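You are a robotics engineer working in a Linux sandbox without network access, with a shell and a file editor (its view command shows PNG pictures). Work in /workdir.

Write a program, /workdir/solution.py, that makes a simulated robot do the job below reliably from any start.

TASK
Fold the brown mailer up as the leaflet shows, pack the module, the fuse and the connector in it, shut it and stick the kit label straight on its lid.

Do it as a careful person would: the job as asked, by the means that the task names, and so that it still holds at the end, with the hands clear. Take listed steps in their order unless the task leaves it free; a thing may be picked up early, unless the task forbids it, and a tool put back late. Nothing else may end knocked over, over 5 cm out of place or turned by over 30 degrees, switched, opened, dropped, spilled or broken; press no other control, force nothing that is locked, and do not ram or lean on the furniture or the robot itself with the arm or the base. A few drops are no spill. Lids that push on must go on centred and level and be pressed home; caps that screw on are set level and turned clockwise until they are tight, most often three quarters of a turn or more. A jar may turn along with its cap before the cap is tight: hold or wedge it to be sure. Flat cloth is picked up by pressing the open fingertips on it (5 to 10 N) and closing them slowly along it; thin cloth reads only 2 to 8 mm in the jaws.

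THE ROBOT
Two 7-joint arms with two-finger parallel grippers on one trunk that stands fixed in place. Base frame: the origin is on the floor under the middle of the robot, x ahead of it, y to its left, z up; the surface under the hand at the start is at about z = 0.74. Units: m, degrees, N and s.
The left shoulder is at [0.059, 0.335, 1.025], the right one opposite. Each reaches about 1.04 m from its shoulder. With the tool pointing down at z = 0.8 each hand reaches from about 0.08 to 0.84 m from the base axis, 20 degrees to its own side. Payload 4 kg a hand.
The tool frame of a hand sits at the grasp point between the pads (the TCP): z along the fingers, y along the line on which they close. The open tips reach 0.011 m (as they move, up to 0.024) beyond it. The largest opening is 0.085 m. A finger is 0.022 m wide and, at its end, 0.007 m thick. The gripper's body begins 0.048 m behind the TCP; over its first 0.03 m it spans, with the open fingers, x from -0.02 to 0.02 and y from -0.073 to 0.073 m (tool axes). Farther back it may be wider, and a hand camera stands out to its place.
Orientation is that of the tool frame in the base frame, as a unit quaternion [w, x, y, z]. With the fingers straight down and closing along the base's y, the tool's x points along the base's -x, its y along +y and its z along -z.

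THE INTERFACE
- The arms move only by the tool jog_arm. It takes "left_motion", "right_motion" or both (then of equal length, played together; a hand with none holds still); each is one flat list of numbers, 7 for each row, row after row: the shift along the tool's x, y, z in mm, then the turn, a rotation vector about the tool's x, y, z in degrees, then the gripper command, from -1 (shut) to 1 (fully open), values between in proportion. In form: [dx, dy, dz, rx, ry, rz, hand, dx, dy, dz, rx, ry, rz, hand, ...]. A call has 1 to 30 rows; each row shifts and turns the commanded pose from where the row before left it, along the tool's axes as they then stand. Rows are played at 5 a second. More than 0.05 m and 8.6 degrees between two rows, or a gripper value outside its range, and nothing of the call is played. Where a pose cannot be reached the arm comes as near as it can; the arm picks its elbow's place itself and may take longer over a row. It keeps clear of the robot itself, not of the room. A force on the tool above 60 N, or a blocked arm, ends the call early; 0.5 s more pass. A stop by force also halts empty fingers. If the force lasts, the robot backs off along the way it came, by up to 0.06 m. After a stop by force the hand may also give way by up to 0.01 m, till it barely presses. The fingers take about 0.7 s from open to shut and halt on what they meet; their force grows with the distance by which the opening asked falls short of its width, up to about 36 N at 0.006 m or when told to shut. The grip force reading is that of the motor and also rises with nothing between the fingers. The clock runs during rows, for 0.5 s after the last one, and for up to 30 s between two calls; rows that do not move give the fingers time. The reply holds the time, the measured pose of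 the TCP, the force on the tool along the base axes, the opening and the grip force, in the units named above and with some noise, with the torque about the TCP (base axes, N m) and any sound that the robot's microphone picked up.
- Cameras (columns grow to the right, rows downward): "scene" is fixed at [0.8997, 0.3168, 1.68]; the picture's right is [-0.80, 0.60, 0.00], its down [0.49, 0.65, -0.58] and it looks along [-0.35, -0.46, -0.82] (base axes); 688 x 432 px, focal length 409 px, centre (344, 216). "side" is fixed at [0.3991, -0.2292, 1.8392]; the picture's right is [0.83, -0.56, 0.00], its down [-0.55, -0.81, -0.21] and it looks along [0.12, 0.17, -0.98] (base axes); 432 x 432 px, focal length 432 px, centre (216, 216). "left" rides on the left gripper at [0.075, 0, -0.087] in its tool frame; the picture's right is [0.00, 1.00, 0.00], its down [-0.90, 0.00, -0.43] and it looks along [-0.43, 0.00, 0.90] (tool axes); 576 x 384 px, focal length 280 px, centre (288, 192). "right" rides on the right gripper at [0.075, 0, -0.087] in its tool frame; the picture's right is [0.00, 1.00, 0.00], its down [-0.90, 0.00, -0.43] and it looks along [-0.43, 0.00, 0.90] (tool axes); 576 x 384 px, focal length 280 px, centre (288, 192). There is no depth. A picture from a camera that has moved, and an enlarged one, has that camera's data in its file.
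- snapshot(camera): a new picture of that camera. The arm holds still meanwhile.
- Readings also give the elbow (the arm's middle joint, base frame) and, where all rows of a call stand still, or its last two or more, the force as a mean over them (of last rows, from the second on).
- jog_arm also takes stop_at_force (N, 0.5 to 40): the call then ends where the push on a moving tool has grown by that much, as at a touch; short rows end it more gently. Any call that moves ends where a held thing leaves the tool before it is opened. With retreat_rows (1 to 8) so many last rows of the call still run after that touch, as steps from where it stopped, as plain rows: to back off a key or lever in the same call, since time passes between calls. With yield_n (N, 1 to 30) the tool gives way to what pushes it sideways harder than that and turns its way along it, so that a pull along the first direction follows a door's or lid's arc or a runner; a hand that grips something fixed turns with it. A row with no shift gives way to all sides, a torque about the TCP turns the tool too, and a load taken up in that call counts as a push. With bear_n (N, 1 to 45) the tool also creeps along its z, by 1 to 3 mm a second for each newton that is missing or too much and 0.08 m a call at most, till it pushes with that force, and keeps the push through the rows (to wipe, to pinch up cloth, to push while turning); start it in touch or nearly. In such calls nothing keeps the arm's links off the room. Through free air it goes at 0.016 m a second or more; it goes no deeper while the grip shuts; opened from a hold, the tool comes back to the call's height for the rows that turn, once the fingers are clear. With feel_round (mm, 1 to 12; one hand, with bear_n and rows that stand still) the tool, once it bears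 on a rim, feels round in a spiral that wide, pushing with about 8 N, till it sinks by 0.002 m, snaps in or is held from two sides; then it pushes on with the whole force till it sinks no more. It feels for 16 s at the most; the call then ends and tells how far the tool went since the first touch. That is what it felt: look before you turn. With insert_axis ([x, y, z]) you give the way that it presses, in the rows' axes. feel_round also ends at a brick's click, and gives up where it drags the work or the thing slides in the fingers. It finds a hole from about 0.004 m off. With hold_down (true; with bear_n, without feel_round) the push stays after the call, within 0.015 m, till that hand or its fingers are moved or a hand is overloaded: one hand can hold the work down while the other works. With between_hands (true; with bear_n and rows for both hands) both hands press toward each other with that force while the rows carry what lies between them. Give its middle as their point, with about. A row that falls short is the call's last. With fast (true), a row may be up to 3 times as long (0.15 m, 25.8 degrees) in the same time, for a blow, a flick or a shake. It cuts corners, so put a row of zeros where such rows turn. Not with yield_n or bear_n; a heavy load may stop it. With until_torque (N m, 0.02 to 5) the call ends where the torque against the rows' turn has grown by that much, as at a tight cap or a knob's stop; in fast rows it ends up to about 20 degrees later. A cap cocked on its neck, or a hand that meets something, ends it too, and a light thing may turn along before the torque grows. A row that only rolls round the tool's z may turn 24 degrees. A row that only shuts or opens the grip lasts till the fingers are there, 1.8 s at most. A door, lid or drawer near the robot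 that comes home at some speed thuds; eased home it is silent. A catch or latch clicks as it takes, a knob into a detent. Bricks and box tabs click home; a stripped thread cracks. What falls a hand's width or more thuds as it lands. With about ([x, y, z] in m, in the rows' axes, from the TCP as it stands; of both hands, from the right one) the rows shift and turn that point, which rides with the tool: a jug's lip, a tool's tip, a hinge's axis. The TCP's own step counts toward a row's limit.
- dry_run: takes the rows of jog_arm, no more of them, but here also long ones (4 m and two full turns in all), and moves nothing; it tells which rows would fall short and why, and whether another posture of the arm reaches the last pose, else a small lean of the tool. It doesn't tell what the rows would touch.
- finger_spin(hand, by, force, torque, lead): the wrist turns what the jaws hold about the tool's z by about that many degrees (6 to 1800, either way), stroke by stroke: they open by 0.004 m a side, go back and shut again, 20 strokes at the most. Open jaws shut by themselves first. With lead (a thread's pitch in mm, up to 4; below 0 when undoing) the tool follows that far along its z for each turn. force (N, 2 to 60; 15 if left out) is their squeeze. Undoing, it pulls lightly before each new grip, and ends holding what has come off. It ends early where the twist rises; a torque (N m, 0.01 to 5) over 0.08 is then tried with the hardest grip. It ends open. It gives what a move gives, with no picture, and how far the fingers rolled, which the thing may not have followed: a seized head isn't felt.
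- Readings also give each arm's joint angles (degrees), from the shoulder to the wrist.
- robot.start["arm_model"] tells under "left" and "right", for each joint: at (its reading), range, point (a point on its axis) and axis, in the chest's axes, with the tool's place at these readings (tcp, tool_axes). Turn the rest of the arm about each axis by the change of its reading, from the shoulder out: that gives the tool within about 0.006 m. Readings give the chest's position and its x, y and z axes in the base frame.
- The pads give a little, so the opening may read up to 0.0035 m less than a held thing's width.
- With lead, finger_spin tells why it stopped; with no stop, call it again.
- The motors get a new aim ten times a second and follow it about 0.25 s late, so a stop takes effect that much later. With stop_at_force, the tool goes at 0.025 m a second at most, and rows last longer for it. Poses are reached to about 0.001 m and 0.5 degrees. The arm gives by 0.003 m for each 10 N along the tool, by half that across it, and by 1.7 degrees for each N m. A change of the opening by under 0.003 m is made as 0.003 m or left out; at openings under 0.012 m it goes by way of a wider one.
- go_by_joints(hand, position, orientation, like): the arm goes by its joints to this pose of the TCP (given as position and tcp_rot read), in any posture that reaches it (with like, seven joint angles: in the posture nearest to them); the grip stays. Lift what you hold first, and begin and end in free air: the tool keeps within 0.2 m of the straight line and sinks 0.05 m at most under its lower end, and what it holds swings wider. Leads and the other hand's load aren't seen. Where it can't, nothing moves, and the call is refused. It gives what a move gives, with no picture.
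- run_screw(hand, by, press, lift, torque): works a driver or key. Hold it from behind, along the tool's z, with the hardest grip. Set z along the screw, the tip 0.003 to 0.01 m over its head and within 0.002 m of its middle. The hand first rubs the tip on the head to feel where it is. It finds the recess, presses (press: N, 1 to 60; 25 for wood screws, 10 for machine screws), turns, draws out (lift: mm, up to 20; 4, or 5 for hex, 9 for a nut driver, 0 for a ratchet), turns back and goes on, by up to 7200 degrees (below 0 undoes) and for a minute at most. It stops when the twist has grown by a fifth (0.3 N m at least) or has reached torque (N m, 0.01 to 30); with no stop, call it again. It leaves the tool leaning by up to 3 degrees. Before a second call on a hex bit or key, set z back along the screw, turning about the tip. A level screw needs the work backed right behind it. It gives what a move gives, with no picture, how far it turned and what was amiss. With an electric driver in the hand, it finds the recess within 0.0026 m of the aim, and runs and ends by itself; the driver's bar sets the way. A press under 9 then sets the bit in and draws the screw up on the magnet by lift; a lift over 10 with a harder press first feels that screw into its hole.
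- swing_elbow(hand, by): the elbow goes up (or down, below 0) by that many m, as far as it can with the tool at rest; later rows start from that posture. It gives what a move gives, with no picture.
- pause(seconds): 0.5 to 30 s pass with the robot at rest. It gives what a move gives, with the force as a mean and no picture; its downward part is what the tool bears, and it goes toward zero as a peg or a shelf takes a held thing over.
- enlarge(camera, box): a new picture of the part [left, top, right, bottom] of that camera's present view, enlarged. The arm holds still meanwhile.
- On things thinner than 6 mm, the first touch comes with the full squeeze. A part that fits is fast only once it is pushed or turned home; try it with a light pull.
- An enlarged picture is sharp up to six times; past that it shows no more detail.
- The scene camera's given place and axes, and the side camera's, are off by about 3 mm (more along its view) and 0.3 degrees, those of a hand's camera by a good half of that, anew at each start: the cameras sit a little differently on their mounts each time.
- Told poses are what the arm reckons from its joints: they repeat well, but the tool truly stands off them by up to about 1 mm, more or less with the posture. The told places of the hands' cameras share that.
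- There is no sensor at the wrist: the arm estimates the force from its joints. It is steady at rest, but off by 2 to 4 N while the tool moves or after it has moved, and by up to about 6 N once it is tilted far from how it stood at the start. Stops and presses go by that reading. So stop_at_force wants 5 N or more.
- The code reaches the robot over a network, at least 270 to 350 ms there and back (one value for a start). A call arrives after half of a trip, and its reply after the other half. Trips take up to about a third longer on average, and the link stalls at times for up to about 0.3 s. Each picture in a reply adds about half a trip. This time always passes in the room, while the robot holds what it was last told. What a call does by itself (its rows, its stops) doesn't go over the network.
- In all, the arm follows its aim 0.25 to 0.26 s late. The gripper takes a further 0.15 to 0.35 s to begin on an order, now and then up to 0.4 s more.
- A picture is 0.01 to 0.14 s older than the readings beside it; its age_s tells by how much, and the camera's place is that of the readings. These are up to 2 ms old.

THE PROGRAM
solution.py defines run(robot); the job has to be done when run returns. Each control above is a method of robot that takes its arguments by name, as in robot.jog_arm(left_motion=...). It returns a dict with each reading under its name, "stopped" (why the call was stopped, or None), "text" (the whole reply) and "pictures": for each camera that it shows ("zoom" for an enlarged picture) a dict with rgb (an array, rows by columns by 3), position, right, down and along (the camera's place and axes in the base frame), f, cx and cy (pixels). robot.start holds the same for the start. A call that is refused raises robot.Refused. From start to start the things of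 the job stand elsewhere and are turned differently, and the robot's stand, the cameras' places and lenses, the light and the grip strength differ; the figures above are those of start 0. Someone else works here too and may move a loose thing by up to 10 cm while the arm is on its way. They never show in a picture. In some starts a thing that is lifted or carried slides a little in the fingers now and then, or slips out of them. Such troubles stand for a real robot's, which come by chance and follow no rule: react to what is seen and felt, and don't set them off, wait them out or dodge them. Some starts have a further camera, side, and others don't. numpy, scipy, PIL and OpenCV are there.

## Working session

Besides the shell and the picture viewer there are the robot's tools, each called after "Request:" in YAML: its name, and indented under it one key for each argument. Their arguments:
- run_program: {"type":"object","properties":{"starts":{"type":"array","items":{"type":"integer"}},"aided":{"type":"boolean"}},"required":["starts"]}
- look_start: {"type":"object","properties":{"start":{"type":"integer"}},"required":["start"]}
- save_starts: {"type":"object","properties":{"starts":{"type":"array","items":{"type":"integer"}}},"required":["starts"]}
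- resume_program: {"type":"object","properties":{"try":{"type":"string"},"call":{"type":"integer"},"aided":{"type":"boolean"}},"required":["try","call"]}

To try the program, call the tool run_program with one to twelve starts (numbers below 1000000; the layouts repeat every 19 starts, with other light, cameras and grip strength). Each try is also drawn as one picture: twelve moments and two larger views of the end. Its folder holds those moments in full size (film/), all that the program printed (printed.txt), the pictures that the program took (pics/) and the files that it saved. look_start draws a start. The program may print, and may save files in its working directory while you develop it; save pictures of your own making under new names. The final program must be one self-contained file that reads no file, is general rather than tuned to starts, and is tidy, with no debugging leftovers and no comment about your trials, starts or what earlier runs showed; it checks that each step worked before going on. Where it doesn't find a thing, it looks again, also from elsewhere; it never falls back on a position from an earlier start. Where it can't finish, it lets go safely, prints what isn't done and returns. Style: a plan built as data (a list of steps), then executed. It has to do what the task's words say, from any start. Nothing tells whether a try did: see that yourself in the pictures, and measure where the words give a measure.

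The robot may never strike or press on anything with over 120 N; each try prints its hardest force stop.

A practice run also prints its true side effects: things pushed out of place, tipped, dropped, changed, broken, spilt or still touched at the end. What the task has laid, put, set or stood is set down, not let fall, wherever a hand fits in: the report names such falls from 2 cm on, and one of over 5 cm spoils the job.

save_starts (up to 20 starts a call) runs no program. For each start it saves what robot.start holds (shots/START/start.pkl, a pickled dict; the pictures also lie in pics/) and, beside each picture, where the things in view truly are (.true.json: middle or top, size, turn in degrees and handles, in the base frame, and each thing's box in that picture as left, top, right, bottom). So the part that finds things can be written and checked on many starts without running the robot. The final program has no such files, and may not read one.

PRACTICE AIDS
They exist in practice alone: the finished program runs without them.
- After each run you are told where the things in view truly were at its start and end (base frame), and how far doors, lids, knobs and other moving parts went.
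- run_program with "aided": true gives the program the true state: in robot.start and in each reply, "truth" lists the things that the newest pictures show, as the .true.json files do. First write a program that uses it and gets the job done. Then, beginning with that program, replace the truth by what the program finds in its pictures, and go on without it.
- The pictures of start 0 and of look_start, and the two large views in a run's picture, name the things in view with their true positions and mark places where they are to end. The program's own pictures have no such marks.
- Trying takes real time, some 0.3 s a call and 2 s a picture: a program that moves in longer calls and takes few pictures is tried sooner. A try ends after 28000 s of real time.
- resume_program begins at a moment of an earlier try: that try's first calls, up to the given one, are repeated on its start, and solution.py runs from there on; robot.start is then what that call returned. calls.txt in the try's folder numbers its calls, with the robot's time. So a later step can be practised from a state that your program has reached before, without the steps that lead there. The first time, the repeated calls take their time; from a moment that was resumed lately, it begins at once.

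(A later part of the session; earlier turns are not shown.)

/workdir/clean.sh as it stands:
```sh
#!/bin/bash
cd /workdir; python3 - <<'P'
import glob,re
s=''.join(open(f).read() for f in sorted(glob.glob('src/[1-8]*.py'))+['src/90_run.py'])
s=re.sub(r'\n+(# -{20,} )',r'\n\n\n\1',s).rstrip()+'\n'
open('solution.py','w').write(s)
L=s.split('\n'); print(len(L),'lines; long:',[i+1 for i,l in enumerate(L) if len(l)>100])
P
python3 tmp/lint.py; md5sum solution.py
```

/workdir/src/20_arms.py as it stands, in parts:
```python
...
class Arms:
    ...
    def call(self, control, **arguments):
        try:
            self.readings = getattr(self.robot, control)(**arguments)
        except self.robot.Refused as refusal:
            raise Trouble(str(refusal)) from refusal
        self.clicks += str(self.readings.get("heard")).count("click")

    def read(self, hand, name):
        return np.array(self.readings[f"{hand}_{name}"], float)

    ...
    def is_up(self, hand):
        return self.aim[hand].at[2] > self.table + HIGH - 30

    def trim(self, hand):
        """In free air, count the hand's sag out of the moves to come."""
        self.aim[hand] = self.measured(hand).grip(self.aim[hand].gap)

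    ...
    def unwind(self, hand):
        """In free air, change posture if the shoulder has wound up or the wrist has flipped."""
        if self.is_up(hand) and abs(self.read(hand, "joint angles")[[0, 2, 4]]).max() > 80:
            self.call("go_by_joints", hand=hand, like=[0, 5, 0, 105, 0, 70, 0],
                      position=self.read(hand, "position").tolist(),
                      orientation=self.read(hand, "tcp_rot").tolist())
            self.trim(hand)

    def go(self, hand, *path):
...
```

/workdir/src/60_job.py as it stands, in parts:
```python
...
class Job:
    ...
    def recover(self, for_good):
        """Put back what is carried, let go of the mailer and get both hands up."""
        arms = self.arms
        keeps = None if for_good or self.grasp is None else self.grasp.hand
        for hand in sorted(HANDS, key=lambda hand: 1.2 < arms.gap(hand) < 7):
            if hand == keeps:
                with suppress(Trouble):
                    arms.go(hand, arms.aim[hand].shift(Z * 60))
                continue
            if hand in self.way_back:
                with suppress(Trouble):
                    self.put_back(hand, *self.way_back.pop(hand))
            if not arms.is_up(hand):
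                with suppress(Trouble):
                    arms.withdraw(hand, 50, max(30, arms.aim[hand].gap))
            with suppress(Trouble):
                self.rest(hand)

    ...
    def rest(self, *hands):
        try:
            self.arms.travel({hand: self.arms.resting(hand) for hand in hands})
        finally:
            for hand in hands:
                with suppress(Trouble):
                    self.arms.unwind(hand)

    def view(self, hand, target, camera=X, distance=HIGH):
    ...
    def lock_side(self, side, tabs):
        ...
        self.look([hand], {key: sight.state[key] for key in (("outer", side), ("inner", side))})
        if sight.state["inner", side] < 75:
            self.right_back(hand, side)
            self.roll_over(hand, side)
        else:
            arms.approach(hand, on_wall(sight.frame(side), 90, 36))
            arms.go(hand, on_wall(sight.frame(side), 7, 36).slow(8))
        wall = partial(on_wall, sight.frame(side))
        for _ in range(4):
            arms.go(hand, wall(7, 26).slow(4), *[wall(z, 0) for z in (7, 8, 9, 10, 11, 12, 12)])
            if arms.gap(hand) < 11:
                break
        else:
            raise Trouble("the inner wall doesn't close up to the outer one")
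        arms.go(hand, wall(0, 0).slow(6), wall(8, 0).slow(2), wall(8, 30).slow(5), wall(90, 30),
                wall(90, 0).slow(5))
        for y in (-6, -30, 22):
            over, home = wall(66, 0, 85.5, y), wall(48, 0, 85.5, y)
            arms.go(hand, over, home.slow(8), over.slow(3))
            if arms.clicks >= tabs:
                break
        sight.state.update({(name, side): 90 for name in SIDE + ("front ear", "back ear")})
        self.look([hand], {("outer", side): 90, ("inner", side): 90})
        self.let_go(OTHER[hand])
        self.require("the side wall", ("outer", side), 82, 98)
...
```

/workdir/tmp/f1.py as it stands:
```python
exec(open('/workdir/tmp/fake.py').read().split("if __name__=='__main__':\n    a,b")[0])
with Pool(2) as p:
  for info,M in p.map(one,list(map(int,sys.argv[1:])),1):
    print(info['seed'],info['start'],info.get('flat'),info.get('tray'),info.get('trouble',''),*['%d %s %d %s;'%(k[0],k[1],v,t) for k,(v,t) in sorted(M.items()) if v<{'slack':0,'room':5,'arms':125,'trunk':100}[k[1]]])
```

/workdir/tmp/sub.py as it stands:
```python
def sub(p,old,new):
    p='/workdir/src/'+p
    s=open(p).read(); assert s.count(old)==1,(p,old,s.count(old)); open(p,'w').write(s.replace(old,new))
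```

```bash
cd /workdir; python3 - <<'E'
import sys; sys.path.insert(0,'tmp')
from sub import sub
sub('20_arms.py','''        if self.is_up(hand) and abs(self.read(hand, "joint angles")[[0, 2, 4]]).max() > 80:
            self.call("go_by_joints", hand=hand, like=[0, 5, 0, 105, 0, 70, 0],
                      position=self.read(hand, "position").tolist(),
                      orientation=self.read(hand, "tcp_rot").tolist())
            self.trim(hand)
''','''        for _ in range(4):
            if not self.is_up(hand) or abs(self.read(hand, "joint angles")[[0, 2, 4]]).max() < 80:
                return
            with suppress(Trouble):
                self.call("go_by_joints", hand=hand, like=[0, 5, 0, 105, 0, 70, 0],
                          position=self.read(hand, "position").tolist(),
                          orientation=self.read(hand, "tcp_rot").tolist())
                self.trim(hand)
''')
sub('60_job.py','''                with suppress(Trouble):
                    self.arms.unwind(hand)
''','''                self.arms.unwind(hand)
''')
E
./clean.sh; diff <(cat tmp/clean_v1.py) solution.py; export OMP_NUM_THREADS=1 OPENBLAS_NUM_THREADS=1; python3 tmp/f1.py $(seq 0 18) | cut -c1-260
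```

```text
1866 lines; long: []
unused globals {'run'}
e8455e33dbe0bee604adf1ed84ee6bd2  solution.py
240a241,243
>     def is_up(self, hand):
>         return self.aim[hand].at[2] > self.table + HIGH - 30
> 
308,313c311,319
<         """Change posture if the shoulder has wound up or the wrist has flipped over."""
<         if abs(self.read(hand, "joint angles")[[0, 2, 4]]).max() > 80:
<             self.call("go_by_joints", hand=hand, like=[0, 5, 0, 105, 0, 70, 0],
<                       position=self.read(hand, "position").tolist(),
<                       orientation=self.read(hand, "tcp_rot").tolist())
<             self.trim(hand)
---
>         """In free air, change posture if the shoulder has wound up or the wrist has flipped."""
>         for _ in range(4):
>             if not self.is_up(hand) or abs(self.read(hand, "joint angles")[[0, 2, 4]]).max() < 80:
>                 return
>             with suppress(Trouble):
>                 self.call("go_by_joints", hand=hand, like=[0, 5, 0, 105, 0, 70, 0],
>                           position=self.read(hand, "position").tolist(),
>                           orientation=self.read(hand, "tcp_rot").tolist())
>                 self.trim(hand)
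539c545
<             count, labels, stats, _ = cv2.connectedComponentsWithStats(opened(view.card, 7))
---
>             count, labels = cv2.connectedComponents(opened(view.card, 7))
805,809c811,814
<         for other in set(parts) - {name}:
<             away = np.minimum(away, norm(places - parts[other].origin) - 25)
<         space = np.minimum.reduce([away - 75, self.clearance(places + Z) - 55,
<                                    self.clearance(places + Z * 120) - 120,
<                                    places[:, 0] - self.sight.edge - 55])
---
>         others = [norm(places - parts[other].origin) - 100 for other in parts if other != name]
>         bare = np.minimum.reduce([self.clearance(places + Z) - 55,
>                                   places[:, 0] - self.sight.edge - 55, *others])
>         space = np.minimum.reduce([bare, away - 75, self.clearance(places + Z * 120) / 2 - 60])
814,816c819
<         if space[cost.argmin()] < -15:
<             raise Trouble(f"there is no room to put the {name} aside")
<         return places[cost.argmin()]
---
>         return places[np.where(bare > -15, cost, np.inf).argmin()]
827a831
> Grasp = namedtuple("Grasp", "hand side swing tilt")  # side tells at which corner of the label
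1012c1016
< def peeling(label, hand, swing, tilt):
---
> def peeling(label, grasp):
1014c1018,1019
<     frame = Frame(label.origin, label.yaw, -OUTWARD[hand])
---
>     _, side, swing, tilt = grasp
>     frame = Frame(label.origin, label.yaw, side)
1023,1025c1028,1030
< def label_place(mailer, side=1):
<     """Where the label belongs on the shut lid."""
<     return Frame(mailer.to_base([0, 1.6, 59]), mailer.yaw + 180, side)
---
> def label_place(mailer, hand="right", side=1):
>     """Where the label belongs on the shut lid, turned so that its held corner is by that hand."""
>     return Frame(mailer.to_base([0, 1.6, 59]), mailer.yaw + 90 - 90 * side * OUTWARD[hand], side)
1058c1063
<         self.grasp = None    # the hand that holds the label, and its swing
---
>         self.grasp = None    # how the label is held
1065c1070
<         keeps = None if for_good or self.grasp is None else self.grasp[0]
---
>         keeps = None if for_good or self.grasp is None else self.grasp.hand
1074c1079
<             if arms.aim[hand].at[2] < arms.table + HIGH - 30:
---
>             if not arms.is_up(hand):
1088,1090c1093,1096
<         self.arms.travel({hand: self.arms.resting(hand) for hand in hands})
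<         for hand in hands:
<             with suppress(Trouble):
---
>         try:
>             self.arms.travel({hand: self.arms.resting(hand) for hand in hands})
>         finally:
>             for hand in hands:
1393c1399
<         arms, sight, hand = self.arms, self.sight, side_hand(side)
---
>         sight, hand = self.sight, side_hand(side)
1731c1737
<         """The hand, swing and tilt that best suit both a free corner of the label and the lid."""
---
>         """The grasp that best suits both a free corner of the label and the lid."""
1733,1735c1739,1741
<         for hand, swing, tilt in product(HANDS, SWINGS, (75, 70, 65)):
<             taking = sum(peeling(self.label, hand, swing, tilt), [])
<             place = label_place(mailer, -OUTWARD[hand])
---
>         for grasp in map(Grasp._make, product(HANDS, (1, -1), SWINGS, (75, 70, 65))):
>             hand, side, swing, tilt = grasp
>             taking, place = sum(peeling(self.label, grasp), []), label_place(mailer, hand, side)
1744,1746c1750,1752
<             crossing = hand != nearer_hand(self.label.origin)
<             options.append((score - 7 * crossing, hand, swing, tilt))
<         return max(options)[1:]
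---
>             crossing, turning = hand != nearer_hand(self.label.origin), side == OUTWARD[hand]
>             options.append((score - 7 * crossing - 30 * turning, grasp))
>         return max(options)[1]
1756c1762,1763
<         hand, swing, tilt = self.label_grasp()
---
>         grasp = self.label_grasp()
>         hand = grasp.hand
1759c1766
<         way_in, (loose, shut), way_up = peeling(self.label, hand, swing, tilt)
---
>         way_in, (loose, shut), way_up = peeling(self.label, grasp)
1764c1771
<         self.grasp = hand, swing
---
>         self.grasp = grasp
1773,1775c1780,1783
<         hand, swing = self.grasp
<         pin, place = OTHER[hand], label_place(sight.frame(), -OUTWARD[hand])
<         arms.go(hand, laying(place, swing, 0, 140), laying(place, swing, 0, 90))
---
>         hand, side, swing, _ = self.grasp
>         pin, place = OTHER[hand], label_place(sight.frame(), hand, side)
>         wide = X * 130 * (side == OUTWARD[hand])  # a long turn needs room before the shoulder
>         arms.go(hand, laying(place, swing, 0, 140).shift(wide), laying(place, swing, 0, 90))
0 (514, -129, -67) (564, 1, 1) (494, 1, 'right', 1, 0, 75) 
1 (356, -33, -63) (416, -3, -1) (446, 87, 'right', 1, 0, 75) 
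2 (501, -209, -83) (551, -59, -1) (461, -29, 'right', 1, 0, 75) 
3 (532, -97, -99) (582, 13, 1) (502, 3, 'right', 1, 0, 75) 
4 (448, 55, -71) (518, 55, -1) (378, 105, 'right', 1, 0, 75)  17 slack -1 r:approach<fold_wing;
5 (289, 2, -88) (419, -8, -1) (389, 52, 'right', 1, 0, 75) 
6 (419, 85, -116) (459, -15, -1) (409, 15, 'left', -1, 0, 65) 
7 (469, 28, 61) (409, 18, -1) (419, 78, 'right', 1, 0, 75) 
8 (389, 10, -60) (459, 0, -1) (429, 40, 'right', 1, -15, 75) 
9 (461, -43, 141) (461, 37, 1) (471, -13, 'right', 1, -15, 75) 
10 (593, -166, 120) (543, 34, 1) (443, -46, 'right', 1, 0, 75) 
11 (647, -23, 68) (577, 7, -1) (507, 47, 'right', 1, 0, 75) 
12 (343, 21, -81) (403, -39, -1) (443, 21, 'right', 1, 0, 75) 
13 (526, 26, -45) (516, 6, -1) (506, 46, 'right', 1, 0, 75) 
14 (533, 72, -111) (563, 2, -1) (513, 52, 'right', 1, 0, 75) 
15 (462, -96, 67) (422, -6, -1) (422, 34, 'right', 1, 0, 75) 
16 (354, 113, -108) (424, -7, -1) (454, 83, 'right', 1, 15, 75) 
17 (599, -126, 107) (579, -36, 1) (489, -6, 'right', 1, 0, 75) 
18 (615, 11, 139) (575, -9, 1) (495, -9, 'left', -1, -15, 70) 
```

Request:
run_program:
  starts: [1008,1009,1011,1013,1014,1015,1017,1018,1025,1042]

```text
start 1008: the program ran to its end; ended at 1441 s after 531 calls; force stops 0; side effects: none; picture: runs/106_start1008/film.png
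truly, at the start (base frame, m): brown mailer middle [0.355, -0.033, 0.741], turned -64.0 degrees; module middle [0.281, 0.294, 0.749], turned -149.0 degrees; brown mailer inside top [0.359, -0.031, 0.743], turned -64.0 degrees; fuse middle [0.474, 0.431, 0.75], turned 64.0 degrees; connector middle [0.386, 0.253, 0.751], turned -72.0 degrees; kit label middle [0.311, -0.339, 0.815], turned -78.0 degrees; brown mailer back wall middle [0.432, 0.005, 0.741], turned to -0.0 degrees (shut 90.0, open 0.0); brown mailer front wall middle [0.279, -0.071, 0.741], turned to 0.0 degrees (shut 90.0, open 0.0); brown mailer right outer wall middle [0.409, -0.141, 0.741], turned to -0.0 degrees (shut 90.0, open 0.0); brown mailer right back ear middle [0.481, -0.096, 0.741], turned to 0.0 degrees (shut 90.0, open 0.0); brown mailer left lid wing middle [0.463, 0.133, 0.741], turned to 0.0 degrees (shut 90.0, open 0.0); brown mailer right front ear middle [0.33, -0.171, 0.741], turned to -0.0 degrees (shut 90.0, open 0.0); brown mailer right wall top middle [0.423, -0.17, 0.741], turned to 0.0 degrees (shut 90.0, open 0.0); brown mailer left outer wall middle [0.302, 0.074, 0.741], turned to -0.0 degrees (shut 90.0, open 0.0); brown mailer left back ear middle [0.381, 0.105, 0.741], turned to 0.0 degrees (shut 90.0, open 0.0); brown mailer right inner wall middle [0.437, -0.198, 0.741], turned to 0.0 degrees (shut 90.0, open 0.0)
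truly, at the end (base frame, m): brown mailer middle [0.467, 0.024, 0.741], turned 91.0 degrees; module middle [0.47, 0.023, 0.752], turned -179.0 degrees; brown mailer inside top [0.463, 0.024, 0.743], turned 91.0 degrees; fuse middle [0.466, -0.03, 0.753], turned 3.0 degrees; connector middle [0.47, 0.077, 0.757], turned 0.0 degrees; kit label middle [0.464, 0.023, 0.799], turned -88.0 degrees; label feeder middle [0.358, -0.329, 0.777], turned -78.0 degrees; brown mailer right wall top middle [0.465, 0.112, 0.799], turned to 92.2 degrees (shut 90.0, open 0.0); brown mailer right back ear middle [0.434, 0.111, 0.769], turned to 89.5 degrees (shut 90.0, open 0.0); brown mailer right outer wall middle [0.465, 0.115, 0.771], turned to 89.5 degrees (shut 90.0, open 0.0); brown mailer right inner wall middle [0.465, 0.108, 0.771], turned to 87.1 degrees (shut 90.0, open 0.0); brown mailer right lid wing middle [0.465, 0.103, 0.776], turned to 91.9 degrees (shut 90.0, open 0.0); green plug middle [0.306, -0.638, 0.746], turned -90.0 degrees; brown mailer right front ear middle [0.497, 0.113, 0.769], turned to 89.5 degrees (shut 90.0, open 0.0); brown mailer left wall top middle [0.469, -0.063, 0.799], turned to 91.4 degrees (shut 90.0, open 0.0); green lead middle [0.449, -0.66, 0.743]
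truly, parts that move: brown mailer back wall turns from 90 (shut) to 0 (open) degrees: -0 at the start, -0 to 148.8 on the way, 91.2 at the end; brown mailer front wall turns from 90 (shut) to 0 (open) degrees: 0 at the start, 0 to 156.7 on the way, 89.3 at the end; brown mailer right outer wall turns from 90 (shut) to 0 (open) degrees: -0 at the start, -0 to 90.6 on the way, 89.5 at the end; brown mailer right back ear turns from 90 (shut) to 0 (open) degrees: 0 at the start, -36 to 153.3 on the way, 89.5 at the end; brown mailer left lid wing turns from 90 (shut) to 0 (open) degrees: 0 at the start, -1.4 to 157.5 on the way, 93.7 at the end; brown mailer right front ear turns from 90 (shut) to 0 (open) degrees: -0 at the start, -64.7 to 155.4 on the way, 89.5 at the end; brown mailer right wall top turns from 90 (shut) to 0 (open) degrees: 0 at the start, 0 to 98.6 on the way, 92.2 at the end; brown mailer left outer wall turns from 90 (shut) to 0 (open) degrees: -0 at the start, -0 to 90.5 on the way, 89.5 at the end
Trying to make room to work: the connector isn't in the fingers.
Trying to pack the module: the module isn't in the fingers.
The mailer is folded, packed, shut and labelled.

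start 1009: the program ran to its end; ended at 1418 s after 519 calls; force stops 0; side effects: none; picture: runs/106_start1009/film.png
truly, at the start (base frame, m): brown mailer middle [0.5, -0.209, 0.741], turned -83.0 degrees; module middle [0.655, 0.1, 0.749], turned -85.0 degrees; brown mailer inside top [0.504, -0.209, 0.743], turned -83.0 degrees; fuse middle [0.736, 0.083, 0.75], turned -93.0 degrees; connector middle [0.541, 0.092, 0.751], turned 179.0 degrees; kit label middle [0.569, -0.433, 0.815], turned -128.0 degrees; label feeder middle [0.606, -0.463, 0.777], turned -128.0 degrees; brown mailer right inner wall middle [0.522, -0.392, 0.741], turned to 0.0 degrees (shut 90.0, open 0.0); brown mailer right wall top middle [0.518, -0.36, 0.741], turned to 0.0 degrees (shut 90.0, open 0.0); brown mailer right outer wall middle [0.514, -0.328, 0.741], turned to -0.0 degrees (shut 90.0, open 0.0); brown mailer right back ear middle [0.597, -0.311, 0.741], turned to 0.0 degrees (shut 90.0, open 0.0); brown mailer right front ear middle [0.43, -0.33, 0.741], turned to -0.0 degrees (shut 90.0, open 0.0); brown mailer left inner wall middle [0.479, -0.026, 0.741], turned to 0.0 degrees (shut 90.0, open 0.0); brown mailer left wall top middle [0.483, -0.058, 0.741], turned to 0.0 degrees (shut 90.0, open 0.0); brown mailer right lid wing middle [0.681, -0.289, 0.741], turned to 0.0 degrees (shut 90.0, open 0.0); brown mailer back wall middle [0.586, -0.199, 0.741], turned to -0.0 degrees (shut 90.0, open 0.0)
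truly, at the end (base frame, m): brown mailer middle [0.48, -0.05, 0.741], turned 91.0 degrees; module middle [0.478, -0.053, 0.752], turned 1.0 degrees; brown mailer inside top [0.476, -0.05, 0.743], turned 91.0 degrees; fuse middle [0.478, -0.104, 0.753], turned 3.0 degrees; connector middle [0.475, 0.002, 0.754], turned -179.0 degrees; kit label middle [0.479, -0.05, 0.799], turned -88.0 degrees; brown mailer left wall top middle [0.482, -0.138, 0.799], turned to 92.6 degrees (shut 90.0, open 0.0); label feeder middle [0.606, -0.463, 0.777], turned -128.0 degrees; brown mailer left back ear middle [0.451, -0.138, 0.769], turned to 89.5 degrees (shut 90.0, open 0.0); brown mailer left outer wall middle [0.482, -0.141, 0.771], turned to 89.5 degrees (shut 90.0, open 0.0); brown mailer left inner wall middle [0.482, -0.134, 0.771], turned to 86.7 degrees (shut 90.0, open 0.0); brown mailer left lid wing middle [0.481, -0.128, 0.776], turned to 93.7 degrees (shut 90.0, open 0.0); brown mailer left front ear middle [0.514, -0.137, 0.769], turned to 89.5 degrees (shut 90.0, open 0.0); brown mailer lid middle [0.479, -0.05, 0.797], turned to 91.4 degrees (shut 90.0, open 0.0); brown mailer back wall middle [0.424, -0.051, 0.771], turned to 91.0 degrees (shut 90.0, open 0.0); brown mailer right wall top middle [0.478, 0.038, 0.799], turned to 93.6 degrees (shut 90.0, open 0.0)
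truly, parts that move: brown mailer right inner wall turns from 90 (shut) to 0 (open) degrees: 0 at the start, 0 to 99.6 on the way, 85.7 at the end; brown mailer right wall top turns from 90 (shut) to 0 (open) degrees: 0 at the start, 0 to 98.9 on the way, 93.6 at the end; brown mailer right outer wall turns from 90 (shut) to 0 (open) degrees: -0 at the start, -0 to 90.5 on the way, 89.5 at the end; brown mailer right back ear turns from 90 (shut) to 0 (open) degrees: 0 at the start, -37.8 to 152.6 on the way, 89.5 at the end; brown mailer right front ear turns from 90 (shut) to 0 (open) degrees: -0 at the start, -56.8 to 154.1 on the way, 89.5 at the end; brown mailer left inner wall turns from 90 (shut) to 0 (open) degrees: 0 at the start, 0 to 96.8 on the way, 86.7 at the end; brown mailer left wall top turns from 90 (shut) to 0 (open) degrees: 0 at the start, 0 to 98.8 on the way, 92.6 at the end; brown mailer right lid wing turns from 90 (shut) to 0 (open) degrees: 0 at the start, -6.9 to 155.7 on the way, 92.7 at the end
Trying to pack the module: the module isn't in the fingers.
The mailer is folded, packed, shut and labelled.

start 1011: the program ran to its end; ended at 1413 s after 506 calls; force stops 0; side effects: none; picture: runs/106_start1011/film.png
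truly, at the start (base frame, m): brown mailer middle [0.448, 0.055, 0.741], turned -71.0 degrees; module middle [0.611, 0.402, 0.749], turned 122.0 degrees; brown mailer inside top [0.452, 0.056, 0.743], turned -71.0 degrees; fuse middle [0.457, 0.342, 0.75], turned 18.0 degrees; connector middle [0.366, 0.367, 0.751], turned -89.0 degrees; kit label middle [0.461, -0.242, 0.815], turned -92.0 degrees; brown mailer front wall middle [0.368, 0.027, 0.741], turned to 0.0 degrees (shut 90.0, open 0.0); brown mailer right front ear middle [0.406, -0.079, 0.741], turned to -0.0 degrees (shut 90.0, open 0.0); brown mailer right outer wall middle [0.488, -0.058, 0.741], turned to -0.0 degrees (shut 90.0, open 0.0); brown mailer left front ear middle [0.332, 0.133, 0.741], turned to -0.0 degrees (shut 90.0, open 0.0); brown mailer right wall top middle [0.499, -0.089, 0.741], turned to 0.0 degrees (shut 90.0, open 0.0); brown mailer left outer wall middle [0.408, 0.168, 0.741], turned to -0.0 degrees (shut 90.0, open 0.0); brown mailer back wall middle [0.529, 0.083, 0.741], turned to -0.0 degrees (shut 90.0, open 0.0); brown mailer right inner wall middle [0.509, -0.119, 0.741], turned to 0.0 degrees (shut 90.0, open 0.0); brown mailer right back ear middle [0.565, -0.023, 0.741], turned to 0.0 degrees (shut 90.0, open 0.0); brown mailer left wall top middle [0.398, 0.199, 0.741], turned to 0.0 degrees (shut 90.0, open 0.0)
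truly, at the end (base frame, m): brown mailer middle [0.384, 0.112, 0.741], turned 89.0 degrees; module middle [0.383, 0.11, 0.752], turned 180.0 degrees; brown mailer inside top [0.38, 0.112, 0.743], turned 89.0 degrees; fuse middle [0.379, 0.059, 0.753], turned 1.0 degrees; connector middle [0.383, 0.165, 0.754], turned 179.0 degrees; kit label middle [0.382, 0.11, 0.799], turned -90.0 degrees; brown mailer right wall top middle [0.385, 0.2, 0.799], turned to 92.7 degrees (shut 90.0, open 0.0); brown mailer right outer wall middle [0.385, 0.203, 0.771], turned to 89.5 degrees (shut 90.0, open 0.0); label feeder middle [0.509, -0.244, 0.777], turned -92.0 degrees; brown mailer right lid wing middle [0.384, 0.191, 0.776], turned to 92.4 degrees (shut 90.0, open 0.0); brown mailer right inner wall middle [0.385, 0.196, 0.771], turned to 86.6 degrees (shut 90.0, open 0.0); brown mailer right back ear middle [0.354, 0.2, 0.769], turned to 89.5 degrees (shut 90.0, open 0.0); brown mailer right front ear middle [0.417, 0.199, 0.77], turned to 89.5 degrees (shut 90.0, open 0.0); brown mailer lid middle [0.383, 0.112, 0.797], turned to 91.2 degrees (shut 90.0, open 0.0); brown mailer back wall middle [0.328, 0.113, 0.771], turned to 91.2 degrees (shut 90.0, open 0.0); brown mailer front wall middle [0.441, 0.112, 0.77], turned to 89.2 degrees (shut 90.0, open 0.0)
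truly, parts that move: brown mailer front wall turns from 90 (shut) to 0 (open) degrees: 0 at the start, 0 to 153.8 on the way, 89.2 at the end; brown mailer right front ear turns from 90 (shut) to 0 (open) degrees: -0 at the start, -54.9 to 155 on the way, 89.5 at the end; brown mailer right outer wall turns from 90 (shut) to 0 (open) degrees: -0 at the start, -0 to 90.6 on the way, 89.5 at the end; brown mailer left front ear turns from 90 (shut) to 0 (open) degrees: -0 at the start, -54.9 to 151.3 on the way, 89.5 at the end; brown mailer right wall top turns from 90 (shut) to 0 (open) degrees: 0 at the start, 0 to 97.9 on the way, 92.7 at the end; brown mailer left outer wall turns from 90 (shut) to 0 (open) degrees: -0 at the start, -0 to 90.5 on the way, 89.5 at the end; brown mailer back wall turns from 90 (shut) to 0 (open) degrees: -0 at the start, -0 to 149.1 on the way, 91.2 at the end; brown mailer right inner wall turns from 90 (shut) to 0 (open) degrees: 0 at the start, 0 to 109.2 on the way, 86.6 at the end
The mailer is folded, packed, shut and labelled.

start 1013: the program ran to its end; ended at 1340 s after 488 calls; force stops 0; side effects: none; picture: runs/106_start1013/film.png
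truly, at the start (base frame, m): brown mailer middle [0.419, 0.086, 0.741], turned -116.0 degrees; module middle [0.575, 0.405, 0.749], turned -168.0 degrees; brown mailer inside top [0.422, 0.084, 0.743], turned -116.0 degrees; fuse middle [0.515, 0.331, 0.75], turned -153.0 degrees; connector middle [0.632, 0.279, 0.751], turned -178.0 degrees; kit label middle [0.522, -0.324, 0.815], turned -66.0 degrees; brown mailer right back ear middle [0.445, -0.052, 0.741], turned to 0.0 degrees (shut 90.0, open 0.0); brown mailer right lid wing middle [0.528, -0.079, 0.741], turned to 0.0 degrees (shut 90.0, open 0.0); brown mailer right outer wall middle [0.366, -0.022, 0.741], turned to -0.0 degrees (shut 90.0, open 0.0); brown mailer right wall top middle [0.352, -0.051, 0.741], turned to 0.0 degrees (shut 90.0, open 0.0); brown mailer back wall middle [0.496, 0.048, 0.741], turned to -0.0 degrees (shut 90.0, open 0.0); brown mailer right inner wall middle [0.338, -0.079, 0.741], turned to 0.0 degrees (shut 90.0, open 0.0); brown mailer lid middle [0.571, 0.012, 0.741], turned to -0.0 degrees (shut 90.0, open 0.0); brown mailer right front ear middle [0.294, 0.022, 0.741], turned to -0.0 degrees (shut 90.0, open 0.0); brown mailer tuck flap middle [0.643, -0.024, 0.741], turned to -0.0 degrees (shut 90.0, open 0.0); brown mailer front wall middle [0.342, 0.123, 0.741], turned to 0.0 degrees (shut 90.0, open 0.0)
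truly, at the end (base frame, m): brown mailer middle [0.431, 0.055, 0.741], turned 90.0 degrees; module middle [0.43, 0.053, 0.752], turned 180.0 degrees; brown mailer inside top [0.427, 0.055, 0.743], turned 90.0 degrees; fuse middle [0.428, 0.001, 0.753], turned -180.0 degrees; connector middle [0.429, 0.108, 0.754], turned 179.0 degrees; kit label middle [0.431, 0.054, 0.799], turned -89.0 degrees; label feeder middle [0.566, -0.304, 0.777], turned -66.0 degrees; brown mailer right wall top middle [0.432, 0.143, 0.799], turned to 93.6 degrees (shut 90.0, open 0.0); green plug middle [0.356, -0.588, 0.746], turned -90.0 degrees; brown mailer right outer wall middle [0.432, 0.146, 0.771], turned to 89.5 degrees (shut 90.0, open 0.0); brown mailer right back ear middle [0.401, 0.143, 0.769], turned to 89.5 degrees (shut 90.0, open 0.0); brown mailer right lid wing middle [0.431, 0.134, 0.776], turned to 92.1 degrees (shut 90.0, open 0.0); brown mailer right inner wall middle [0.432, 0.139, 0.771], turned to 85.7 degrees (shut 90.0, open 0.0); brown mailer right front ear middle [0.463, 0.142, 0.769], turned to 89.5 degrees (shut 90.0, open 0.0); green plug middle [0.356, -0.632, 0.746], turned -90.0 degrees; green lead middle [0.499, -0.61, 0.743]
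truly, parts that move: brown mailer right back ear turns from 90 (shut) to 0 (open) degrees: 0 at the start, -37.1 to 152.6 on the way, 89.5 at the end; brown mailer right lid wing turns from 90 (shut) to 0 (open) degrees: 0 at the start, -6.5 to 156 on the way, 92.1 at the end; brown mailer right outer wall turns from 90 (shut) to 0 (open) degrees: -0 at the start, -0 to 90.5 on the way, 89.5 at the end; brown mailer right wall top turns from 90 (shut) to 0 (open) degrees: 0 at the start, 0 to 98.6 on the way, 93.6 at the end; brown mailer back wall turns from 90 (shut) to 0 (open) degrees: -0 at the start, -0 to 149 on the way, 91.2 at the end; brown mailer right inner wall turns from 90 (shut) to 0 (open) degrees: 0 at the start, 0 to 99.1 on the way, 85.7 at the end; brown mailer lid turns from 90 (shut) to 0 (open) degrees: -0 at the start, -19.9 to 91.5 on the way, 91.2 at the end; brown mailer right front ear turns from 90 (shut) to 0 (open) degrees: -0 at the start, -52.4 to 153.3 on the way, 89.5 at the end
The mailer is folded, packed, shut and labelled.

start 1014: the program ran to its end; ended at 1349 s after 483 calls; force stops 0; side effects: none; picture: runs/106_start1014/film.png
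truly, at the start (base frame, m): brown mailer middle [0.47, 0.029, 0.741], turned 61.0 degrees; module middle [0.402, 0.503, 0.749], turned 127.0 degrees; brown mailer inside top [0.466, 0.031, 0.743], turned 61.0 degrees; fuse middle [0.306, 0.344, 0.75], turned 171.0 degrees; connector middle [0.614, 0.29, 0.751], turned -180.0 degrees; kit label middle [0.525, -0.259, 0.815], turned -78.0 degrees; brown mailer left back ear middle [0.341, -0.028, 0.741], turned to 0.0 degrees (shut 90.0, open 0.0); brown mailer left outer wall middle [0.411, -0.076, 0.741], turned to -0.0 degrees (shut 90.0, open 0.0); brown mailer left wall top middle [0.395, -0.104, 0.741], turned to 0.0 degrees (shut 90.0, open 0.0); brown mailer left inner wall middle [0.379, -0.131, 0.741], turned to 0.0 degrees (shut 90.0, open 0.0); brown mailer back wall middle [0.395, 0.071, 0.741], turned to -0.0 degrees (shut 90.0, open 0.0); brown mailer left lid wing middle [0.272, 0.025, 0.741], turned to 0.0 degrees (shut 90.0, open 0.0); brown mailer left front ear middle [0.488, -0.11, 0.741], turned to -0.0 degrees (shut 90.0, open 0.0); masking tape middle [0.797, 0.435, 0.752], turned -82.0 degrees; brown mailer lid middle [0.322, 0.112, 0.741], turned to -0.0 degrees (shut 90.0, open 0.0); brown mailer front wall middle [0.544, -0.013, 0.741], turned to 0.0 degrees (shut 90.0, open 0.0)
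truly, at the end (base frame, m): brown mailer middle [0.427, 0.083, 0.741], turned 89.0 degrees; module middle [0.426, 0.08, 0.752], turned 179.0 degrees; brown mailer inside top [0.423, 0.083, 0.743], turned 89.0 degrees; fuse middle [0.421, 0.029, 0.753], turned 179.0 degrees; connector middle [0.427, 0.136, 0.754], turned 179.0 degrees; kit label middle [0.427, 0.081, 0.799], turned -91.0 degrees; brown mailer right wall top middle [0.429, 0.171, 0.799], turned to 93.2 degrees (shut 90.0, open 0.0); brown mailer right outer wall middle [0.429, 0.174, 0.771], turned to 89.5 degrees (shut 90.0, open 0.0); brown mailer right back ear middle [0.398, 0.172, 0.769], turned to 89.5 degrees (shut 90.0, open 0.0); brown mailer right lid wing middle [0.428, 0.162, 0.776], turned to 91.4 degrees (shut 90.0, open 0.0); brown mailer right inner wall middle [0.429, 0.167, 0.771], turned to 86.1 degrees (shut 90.0, open 0.0); brown mailer right front ear middle [0.461, 0.17, 0.77], turned to 89.5 degrees (shut 90.0, open 0.0); label feeder middle [0.572, -0.25, 0.777], turned -78.0 degrees; green plug middle [0.306, -0.588, 0.746], turned -90.0 degrees; green lead middle [0.449, -0.61, 0.743]; brown mailer lid middle [0.427, 0.083, 0.797], turned to 91.2 degrees (shut 90.0, open 0.0)
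truly, parts that move: brown mailer left back ear turns from 90 (shut) to 0 (open) degrees: 0 at the start, -38.5 to 157.9 on the way, 89.5 at the end; brown mailer left outer wall turns from 90 (shut) to 0 (open) degrees: -0 at the start, -0 to 90.6 on the way, 89.5 at the end; brown mailer left wall top turns from 90 (shut) to 0 (open) degrees: 0 at the start, 0 to 98.8 on the way, 93.3 at the end; brown mailer left inner wall turns from 90 (shut) to 0 (open) degrees: 0 at the start, 0 to 99.3 on the way, 86 at the end; brown mailer back wall turns from 90 (shut) to 0 (open) degrees: -0 at the start, -0 to 149.3 on the way, 91.2 at the end; brown mailer left lid wing turns from 90 (shut) to 0 (open) degrees: 0 at the start, -1.4 to 153.8 on the way, 91.2 at the end; brown mailer left front ear turns from 90 (shut) to 0 (open) degrees: -0 at the start, -61.8 to 154.8 on the way, 89.5 at the end; brown mailer lid turns from 90 (shut) to 0 (open) degrees: -0 at the start, -20.7 to 91.3 on the way, 91.2 at the end
The mailer is folded, packed, shut and labelled.

start 1015: the program ran to its end; ended at 1342 s after 492 calls; force stops 0; side effects: none; picture: runs/106_start1015/film.png
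truly, at the start (base frame, m): brown mailer middle [0.388, 0.01, 0.741], turned -60.0 degrees; module middle [0.631, 0.289, 0.749], turned -137.0 degrees; brown mailer inside top [0.391, 0.012, 0.743], turned -60.0 degrees; fuse middle [0.388, 0.283, 0.75], turned -173.0 degrees; connector middle [0.536, 0.253, 0.751], turned 180.0 degrees; kit label middle [0.518, -0.344, 0.815], turned -63.0 degrees; brown mailer right inner wall middle [0.479, -0.15, 0.741], turned to 0.0 degrees (shut 90.0, open 0.0); brown mailer right wall top middle [0.463, -0.122, 0.741], turned to 0.0 degrees (shut 90.0, open 0.0); brown mailer right back ear middle [0.517, -0.046, 0.741], turned to 0.0 degrees (shut 90.0, open 0.0); brown mailer right outer wall middle [0.447, -0.094, 0.741], turned to -0.0 degrees (shut 90.0, open 0.0); brown mailer right lid wing middle [0.586, 0.007, 0.741], turned to 0.0 degrees (shut 90.0, open 0.0); brown mailer right front ear middle [0.37, -0.129, 0.741], turned to -0.0 degrees (shut 90.0, open 0.0); label feeder middle [0.561, -0.322, 0.777], turned -63.0 degrees; brown mailer back wall middle [0.462, 0.053, 0.741], turned to -0.0 degrees (shut 90.0, open 0.0); leaflet middle [0.794, -0.029, 0.873], turned -97.0 degrees; brown mailer lid middle [0.535, 0.094, 0.741], turned to -0.0 degrees (shut 90.0, open 0.0)
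truly, at the end (base frame, m): brown mailer middle [0.448, 0.055, 0.741], turned 90.0 degrees; module middle [0.449, 0.052, 0.752], turned -180.0 degrees; brown mailer inside top [0.444, 0.055, 0.743], turned 90.0 degrees; fuse middle [0.446, 0.0, 0.753], turned -179.0 degrees; connector middle [0.445, 0.107, 0.754], turned 178.0 degrees; kit label middle [0.447, 0.054, 0.799], turned -88.0 degrees; label feeder middle [0.561, -0.322, 0.777], turned -63.0 degrees; brown mailer right wall top middle [0.448, 0.143, 0.799], turned to 93.3 degrees (shut 90.0, open 0.0); brown mailer right back ear middle [0.417, 0.142, 0.769], turned to 89.5 degrees (shut 90.0, open 0.0); brown mailer right outer wall middle [0.448, 0.146, 0.771], turned to 89.5 degrees (shut 90.0, open 0.0); brown mailer right lid wing middle [0.448, 0.133, 0.776], turned to 92.6 degrees (shut 90.0, open 0.0); brown mailer right inner wall middle [0.448, 0.139, 0.771], turned to 85.9 degrees (shut 90.0, open 0.0); brown mailer right front ear middle [0.48, 0.143, 0.77], turned to 89.5 degrees (shut 90.0, open 0.0); green plug middle [0.356, -0.638, 0.746], turned -90.0 degrees; brown mailer lid middle [0.448, 0.055, 0.797], turned to 91.2 degrees (shut 90.0, open 0.0); green plug middle [0.356, -0.682, 0.746], turned -90.0 degrees
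truly, parts that move: brown mailer right inner wall turns from 90 (shut) to 0 (open) degrees: 0 at the start, 0 to 99.5 on the way, 85.9 at the end; brown mailer right wall top turns from 90 (shut) to 0 (open) degrees: 0 at the start, 0 to 98.5 on the way, 93.3 at the end; brown mailer right back ear turns from 90 (shut) to 0 (open) degrees: 0 at the start, -37.5 to 155.8 on the way, 89.5 at the end; brown mailer right outer wall turns from 90 (shut) to 0 (open) degrees: -0 at the start, -0 to 90.5 on the way, 89.5 at the end; brown mailer right lid wing turns from 90 (shut) to 0 (open) degrees: 0 at the start, -6 to 156.1 on the way, 92.6 at the end; brown mailer right front ear turns from 90 (shut) to 0 (open) degrees: -0 at the start, -59 to 153.5 on the way, 89.5 at the end; brown mailer back wall turns from 90 (shut) to 0 (open) degrees: -0 at the start, -0 to 149.1 on the way, 91.2 at the end; brown mailer lid turns from 90 (shut) to 0 (open) degrees: -0 at the start, -20.6 to 91.5 on the way, 91.2 at the end
The mailer is folded, packed, shut and labelled.

start 1017: the program ran to its end; ended at 1401 s after 501 calls; force stops 0; side effects: none; picture: runs/106_start1017/film.png
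truly, at the start (base frame, m): brown mailer middle [0.593, -0.166, 0.741], turned 120.0 degrees; module middle [0.619, 0.118, 0.749], turned 65.0 degrees; brown mailer inside top [0.59, -0.168, 0.743], turned 120.0 degrees; fuse middle [0.727, 0.053, 0.75], turned -110.0 degrees; connector middle [0.491, 0.142, 0.751], turned -94.0 degrees; kit label middle [0.512, -0.43, 0.815], turned -110.0 degrees; brown mailer back wall middle [0.519, -0.209, 0.741], turned to -0.0 degrees (shut 90.0, open 0.0); brown mailer left back ear middle [0.577, -0.305, 0.741], turned to 0.0 degrees (shut 90.0, open 0.0); brown mailer left lid wing middle [0.497, -0.339, 0.741], turned to 0.0 degrees (shut 90.0, open 0.0); brown mailer lid middle [0.447, -0.251, 0.741], turned to -0.0 degrees (shut 90.0, open 0.0); label feeder middle [0.557, -0.446, 0.777], turned -110.0 degrees; brown mailer left outer wall middle [0.654, -0.27, 0.741], turned to -0.0 degrees (shut 90.0, open 0.0); brown mailer left wall top middle [0.67, -0.298, 0.741], turned to 0.0 degrees (shut 90.0, open 0.0); brown mailer tuck flap middle [0.377, -0.292, 0.741], turned to -0.0 degrees (shut 90.0, open 0.0); brown mailer right lid wing middle [0.395, -0.165, 0.741], turned to 0.0 degrees (shut 90.0, open 0.0); brown mailer left inner wall middle [0.686, -0.325, 0.741], turned to 0.0 degrees (shut 90.0, open 0.0)
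truly, at the end (base frame, m): brown mailer middle [0.462, -0.047, 0.741], turned 89.0 degrees; module middle [0.459, -0.049, 0.752], turned -2.0 degrees; brown mailer inside top [0.458, -0.047, 0.743], turned 89.0 degrees; fuse middle [0.457, -0.101, 0.753], turned 179.0 degrees; connector middle [0.465, 0.006, 0.754], turned -2.0 degrees; kit label middle [0.461, -0.049, 0.799], turned -90.0 degrees; label feeder middle [0.557, -0.446, 0.777], turned -110.0 degrees; brown mailer left wall top middle [0.461, -0.135, 0.799], turned to 92.5 degrees (shut 90.0, open 0.0); brown mailer left back ear middle [0.43, -0.134, 0.769], turned to 89.5 degrees (shut 90.0, open 0.0); brown mailer left outer wall middle [0.461, -0.138, 0.771], turned to 89.5 degrees (shut 90.0, open 0.0); brown mailer left lid wing middle [0.46, -0.125, 0.776], turned to 92.6 degrees (shut 90.0, open 0.0); brown mailer left inner wall middle [0.461, -0.131, 0.771], turned to 86.8 degrees (shut 90.0, open 0.0); brown mailer left front ear middle [0.493, -0.135, 0.769], turned to 89.5 degrees (shut 90.0, open 0.0); brown mailer lid middle [0.462, -0.047, 0.797], turned to 91.3 degrees (shut 90.0, open 0.0); brown mailer right wall top middle [0.464, 0.041, 0.799], turned to 92.5 degrees (shut 90.0, open 0.0); brown mailer back wall middle [0.406, -0.046, 0.771], turned to 91.1 degrees (shut 90.0, open 0.0)
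truly, parts that move: brown mailer back wall turns from 90 (shut) to 0 (open) degrees: -0 at the start, -0 to 148.3 on the way, 91.1 at the end; brown mailer left back ear turns from 90 (shut) to 0 (open) degrees: 0 at the start, -33.9 to 156.1 on the way, 89.5 at the end; brown mailer left lid wing turns from 90 (shut) to 0 (open) degrees: 0 at the start, -1.5 to 155.7 on the way, 92.6 at the end; brown mailer lid turns from 90 (shut) to 0 (open) degrees: -0 at the start, -19 to 91.4 on the way, 91.3 at the end; brown mailer left outer wall turns from 90 (shut) to 0 (open) degrees: -0 at the start, -0 to 90.5 on the way, 89.5 at the end; brown mailer left wall top turns from 90 (shut) to 0 (open) degrees: 0 at the start, 0 to 98.8 on the way, 92.5 at the end; brown mailer tuck flap turns from 90 (shut) to 0 (open) degrees: -0 at the start, -0.6 to 102.1 on the way, 88.3 at the end; brown mailer right lid wing turns from 90 (shut) to 0 (open) degrees: 0 at the start, -6.4 to 157.1 on the way, 93.5 at the end
The mailer is folded, packed, shut and labelled.

start 1018: the program ran to its end; ended at 1336 s after 486 calls; force stops 0; side effects: none; picture: runs/106_start1018/film.png
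truly, at the start (base frame, m): brown mailer middle [0.647, -0.022, 0.741], turned 68.0 degrees; module middle [0.704, 0.374, 0.749], turned -46.0 degrees; brown mailer inside top [0.643, -0.021, 0.743], turned 68.0 degrees; fuse middle [0.455, 0.186, 0.75], turned -14.0 degrees; connector middle [0.565, 0.336, 0.751], turned 176.0 degrees; kit label middle [0.421, -0.346, 0.815], turned -105.0 degrees; brown mailer right lid wing middle [0.526, 0.134, 0.741], turned to 0.0 degrees (shut 90.0, open 0.0); brown mailer left lid wing middle [0.452, -0.053, 0.741], turned to 0.0 degrees (shut 90.0, open 0.0); brown mailer left back ear middle [0.527, -0.096, 0.741], turned to 0.0 degrees (shut 90.0, open 0.0); brown mailer right back ear middle [0.611, 0.113, 0.741], turned to 0.0 degrees (shut 90.0, open 0.0); brown mailer left inner wall middle [0.579, -0.193, 0.741], turned to 0.0 degrees (shut 90.0, open 0.0); brown mailer left wall top middle [0.591, -0.164, 0.741], turned to 0.0 degrees (shut 90.0, open 0.0); brown mailer tuck flap middle [0.415, 0.07, 0.741], turned to -0.0 degrees (shut 90.0, open 0.0); brown mailer left outer wall middle [0.603, -0.134, 0.741], turned to -0.0 degrees (shut 90.0, open 0.0); brown mailer lid middle [0.49, 0.04, 0.741], turned to -0.0 degrees (shut 90.0, open 0.0); label feeder middle [0.468, -0.358, 0.777], turned -105.0 degrees
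truly, at the end (base frame, m): brown mailer middle [0.523, 0.05, 0.741], turned 88.0 degrees; module middle [0.521, 0.047, 0.752], turned -2.0 degrees; brown mailer inside top [0.519, 0.05, 0.743], turned 88.0 degrees; fuse middle [0.515, -0.004, 0.753], turned 0.0 degrees; connector middle [0.522, 0.102, 0.754], turned 177.0 degrees; kit label middle [0.522, 0.05, 0.799], turned -91.0 degrees; label feeder middle [0.468, -0.358, 0.777], turned -105.0 degrees; brown mailer right wall top middle [0.526, 0.137, 0.799], turned to 92.5 degrees (shut 90.0, open 0.0); brown mailer right back ear middle [0.495, 0.138, 0.769], turned to 89.5 degrees (shut 90.0, open 0.0); brown mailer right outer wall middle [0.526, 0.141, 0.771], turned to 89.5 degrees (shut 90.0, open 0.0); brown mailer right inner wall middle [0.526, 0.134, 0.771], turned to 86.8 degrees (shut 90.0, open 0.0); brown mailer right lid wing middle [0.525, 0.127, 0.776], turned to 95.0 degrees (shut 90.0, open 0.0); brown mailer right front ear middle [0.558, 0.136, 0.77], turned to 89.5 degrees (shut 90.0, open 0.0); green plug middle [0.456, -0.688, 0.746], turned -90.0 degrees; brown mailer back wall middle [0.467, 0.051, 0.771], turned to 91.3 degrees (shut 90.0, open 0.0); brown mailer lid middle [0.523, 0.05, 0.797], turned to 91.1 degrees (shut 90.0, open 0.0)
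truly, parts that move: brown mailer right lid wing turns from 90 (shut) to 0 (open) degrees: 0 at the start, -6.7 to 160.1 on the way, 95 at the end; brown mailer left lid wing turns from 90 (shut) to 0 (open) degrees: 0 at the start, -1.4 to 153.3 on the way, 90.9 at the end; brown mailer left back ear turns from 90 (shut) to 0 (open) degrees: 0 at the start, -46.7 to 162 on the way, 89.5 at the end; brown mailer right back ear turns from 90 (shut) to 0 (open) degrees: 0 at the start, -46.7 to 156.4 on the way, 89.5 at the end; brown mailer left inner wall turns from 90 (shut) to 0 (open) degrees: 0 at the start, 0 to 110.3 on the way, 88.2 at the end; brown mailer left wall top turns from 90 (shut) to 0 (open) degrees: 0 at the start, 0 to 98.4 on the way, 91.1 at the end; brown mailer tuck flap turns from 90 (shut) to 0 (open) degrees: -0 at the start, -0.5 to 102 on the way, 88.4 at the end; brown mailer left outer wall turns from 90 (shut) to 0 (open) degrees: -0 at the start, -0 to 90.5 on the way, 89.5 at the end
The mailer is folded, packed, shut and labelled.

start 1025: the program ran to its end; ended at 1349 s after 491 calls; force stops 0; side effects: none; picture: runs/106_start1025/film.png
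truly, at the start (base frame, m): brown mailer middle [0.615, 0.012, 0.741], turned 139.0 degrees; module middle [0.575, 0.318, 0.749], turned -41.0 degrees; brown mailer inside top [0.612, 0.009, 0.743], turned 139.0 degrees; fuse middle [0.722, 0.195, 0.75], turned -73.0 degrees; connector middle [0.454, 0.239, 0.751], turned 91.0 degrees; kit label middle [0.728, -0.336, 0.815], turned -80.0 degrees; brown mailer tuck flap middle [0.452, -0.177, 0.741], turned to -0.0 degrees (shut 90.0, open 0.0); brown mailer lid middle [0.504, -0.117, 0.741], turned to -0.0 degrees (shut 90.0, open 0.0); brown mailer left lid wing middle [0.58, -0.183, 0.741], turned to 0.0 degrees (shut 90.0, open 0.0); brown mailer right inner wall middle [0.475, 0.132, 0.741], turned to 0.0 degrees (shut 90.0, open 0.0); brown mailer back wall middle [0.559, -0.053, 0.741], turned to -0.0 degrees (shut 90.0, open 0.0); brown mailer right wall top middle [0.499, 0.111, 0.741], turned to 0.0 degrees (shut 90.0, open 0.0); brown mailer left back ear middle [0.645, -0.125, 0.741], turned to 0.0 degrees (shut 90.0, open 0.0); brown mailer right front ear middle [0.585, 0.149, 0.741], turned to -0.0 degrees (shut 90.0, open 0.0); brown mailer right lid wing middle [0.427, -0.051, 0.741], turned to 0.0 degrees (shut 90.0, open 0.0); brown mailer right outer wall middle [0.524, 0.09, 0.741], turned to -0.0 degrees (shut 90.0, open 0.0)
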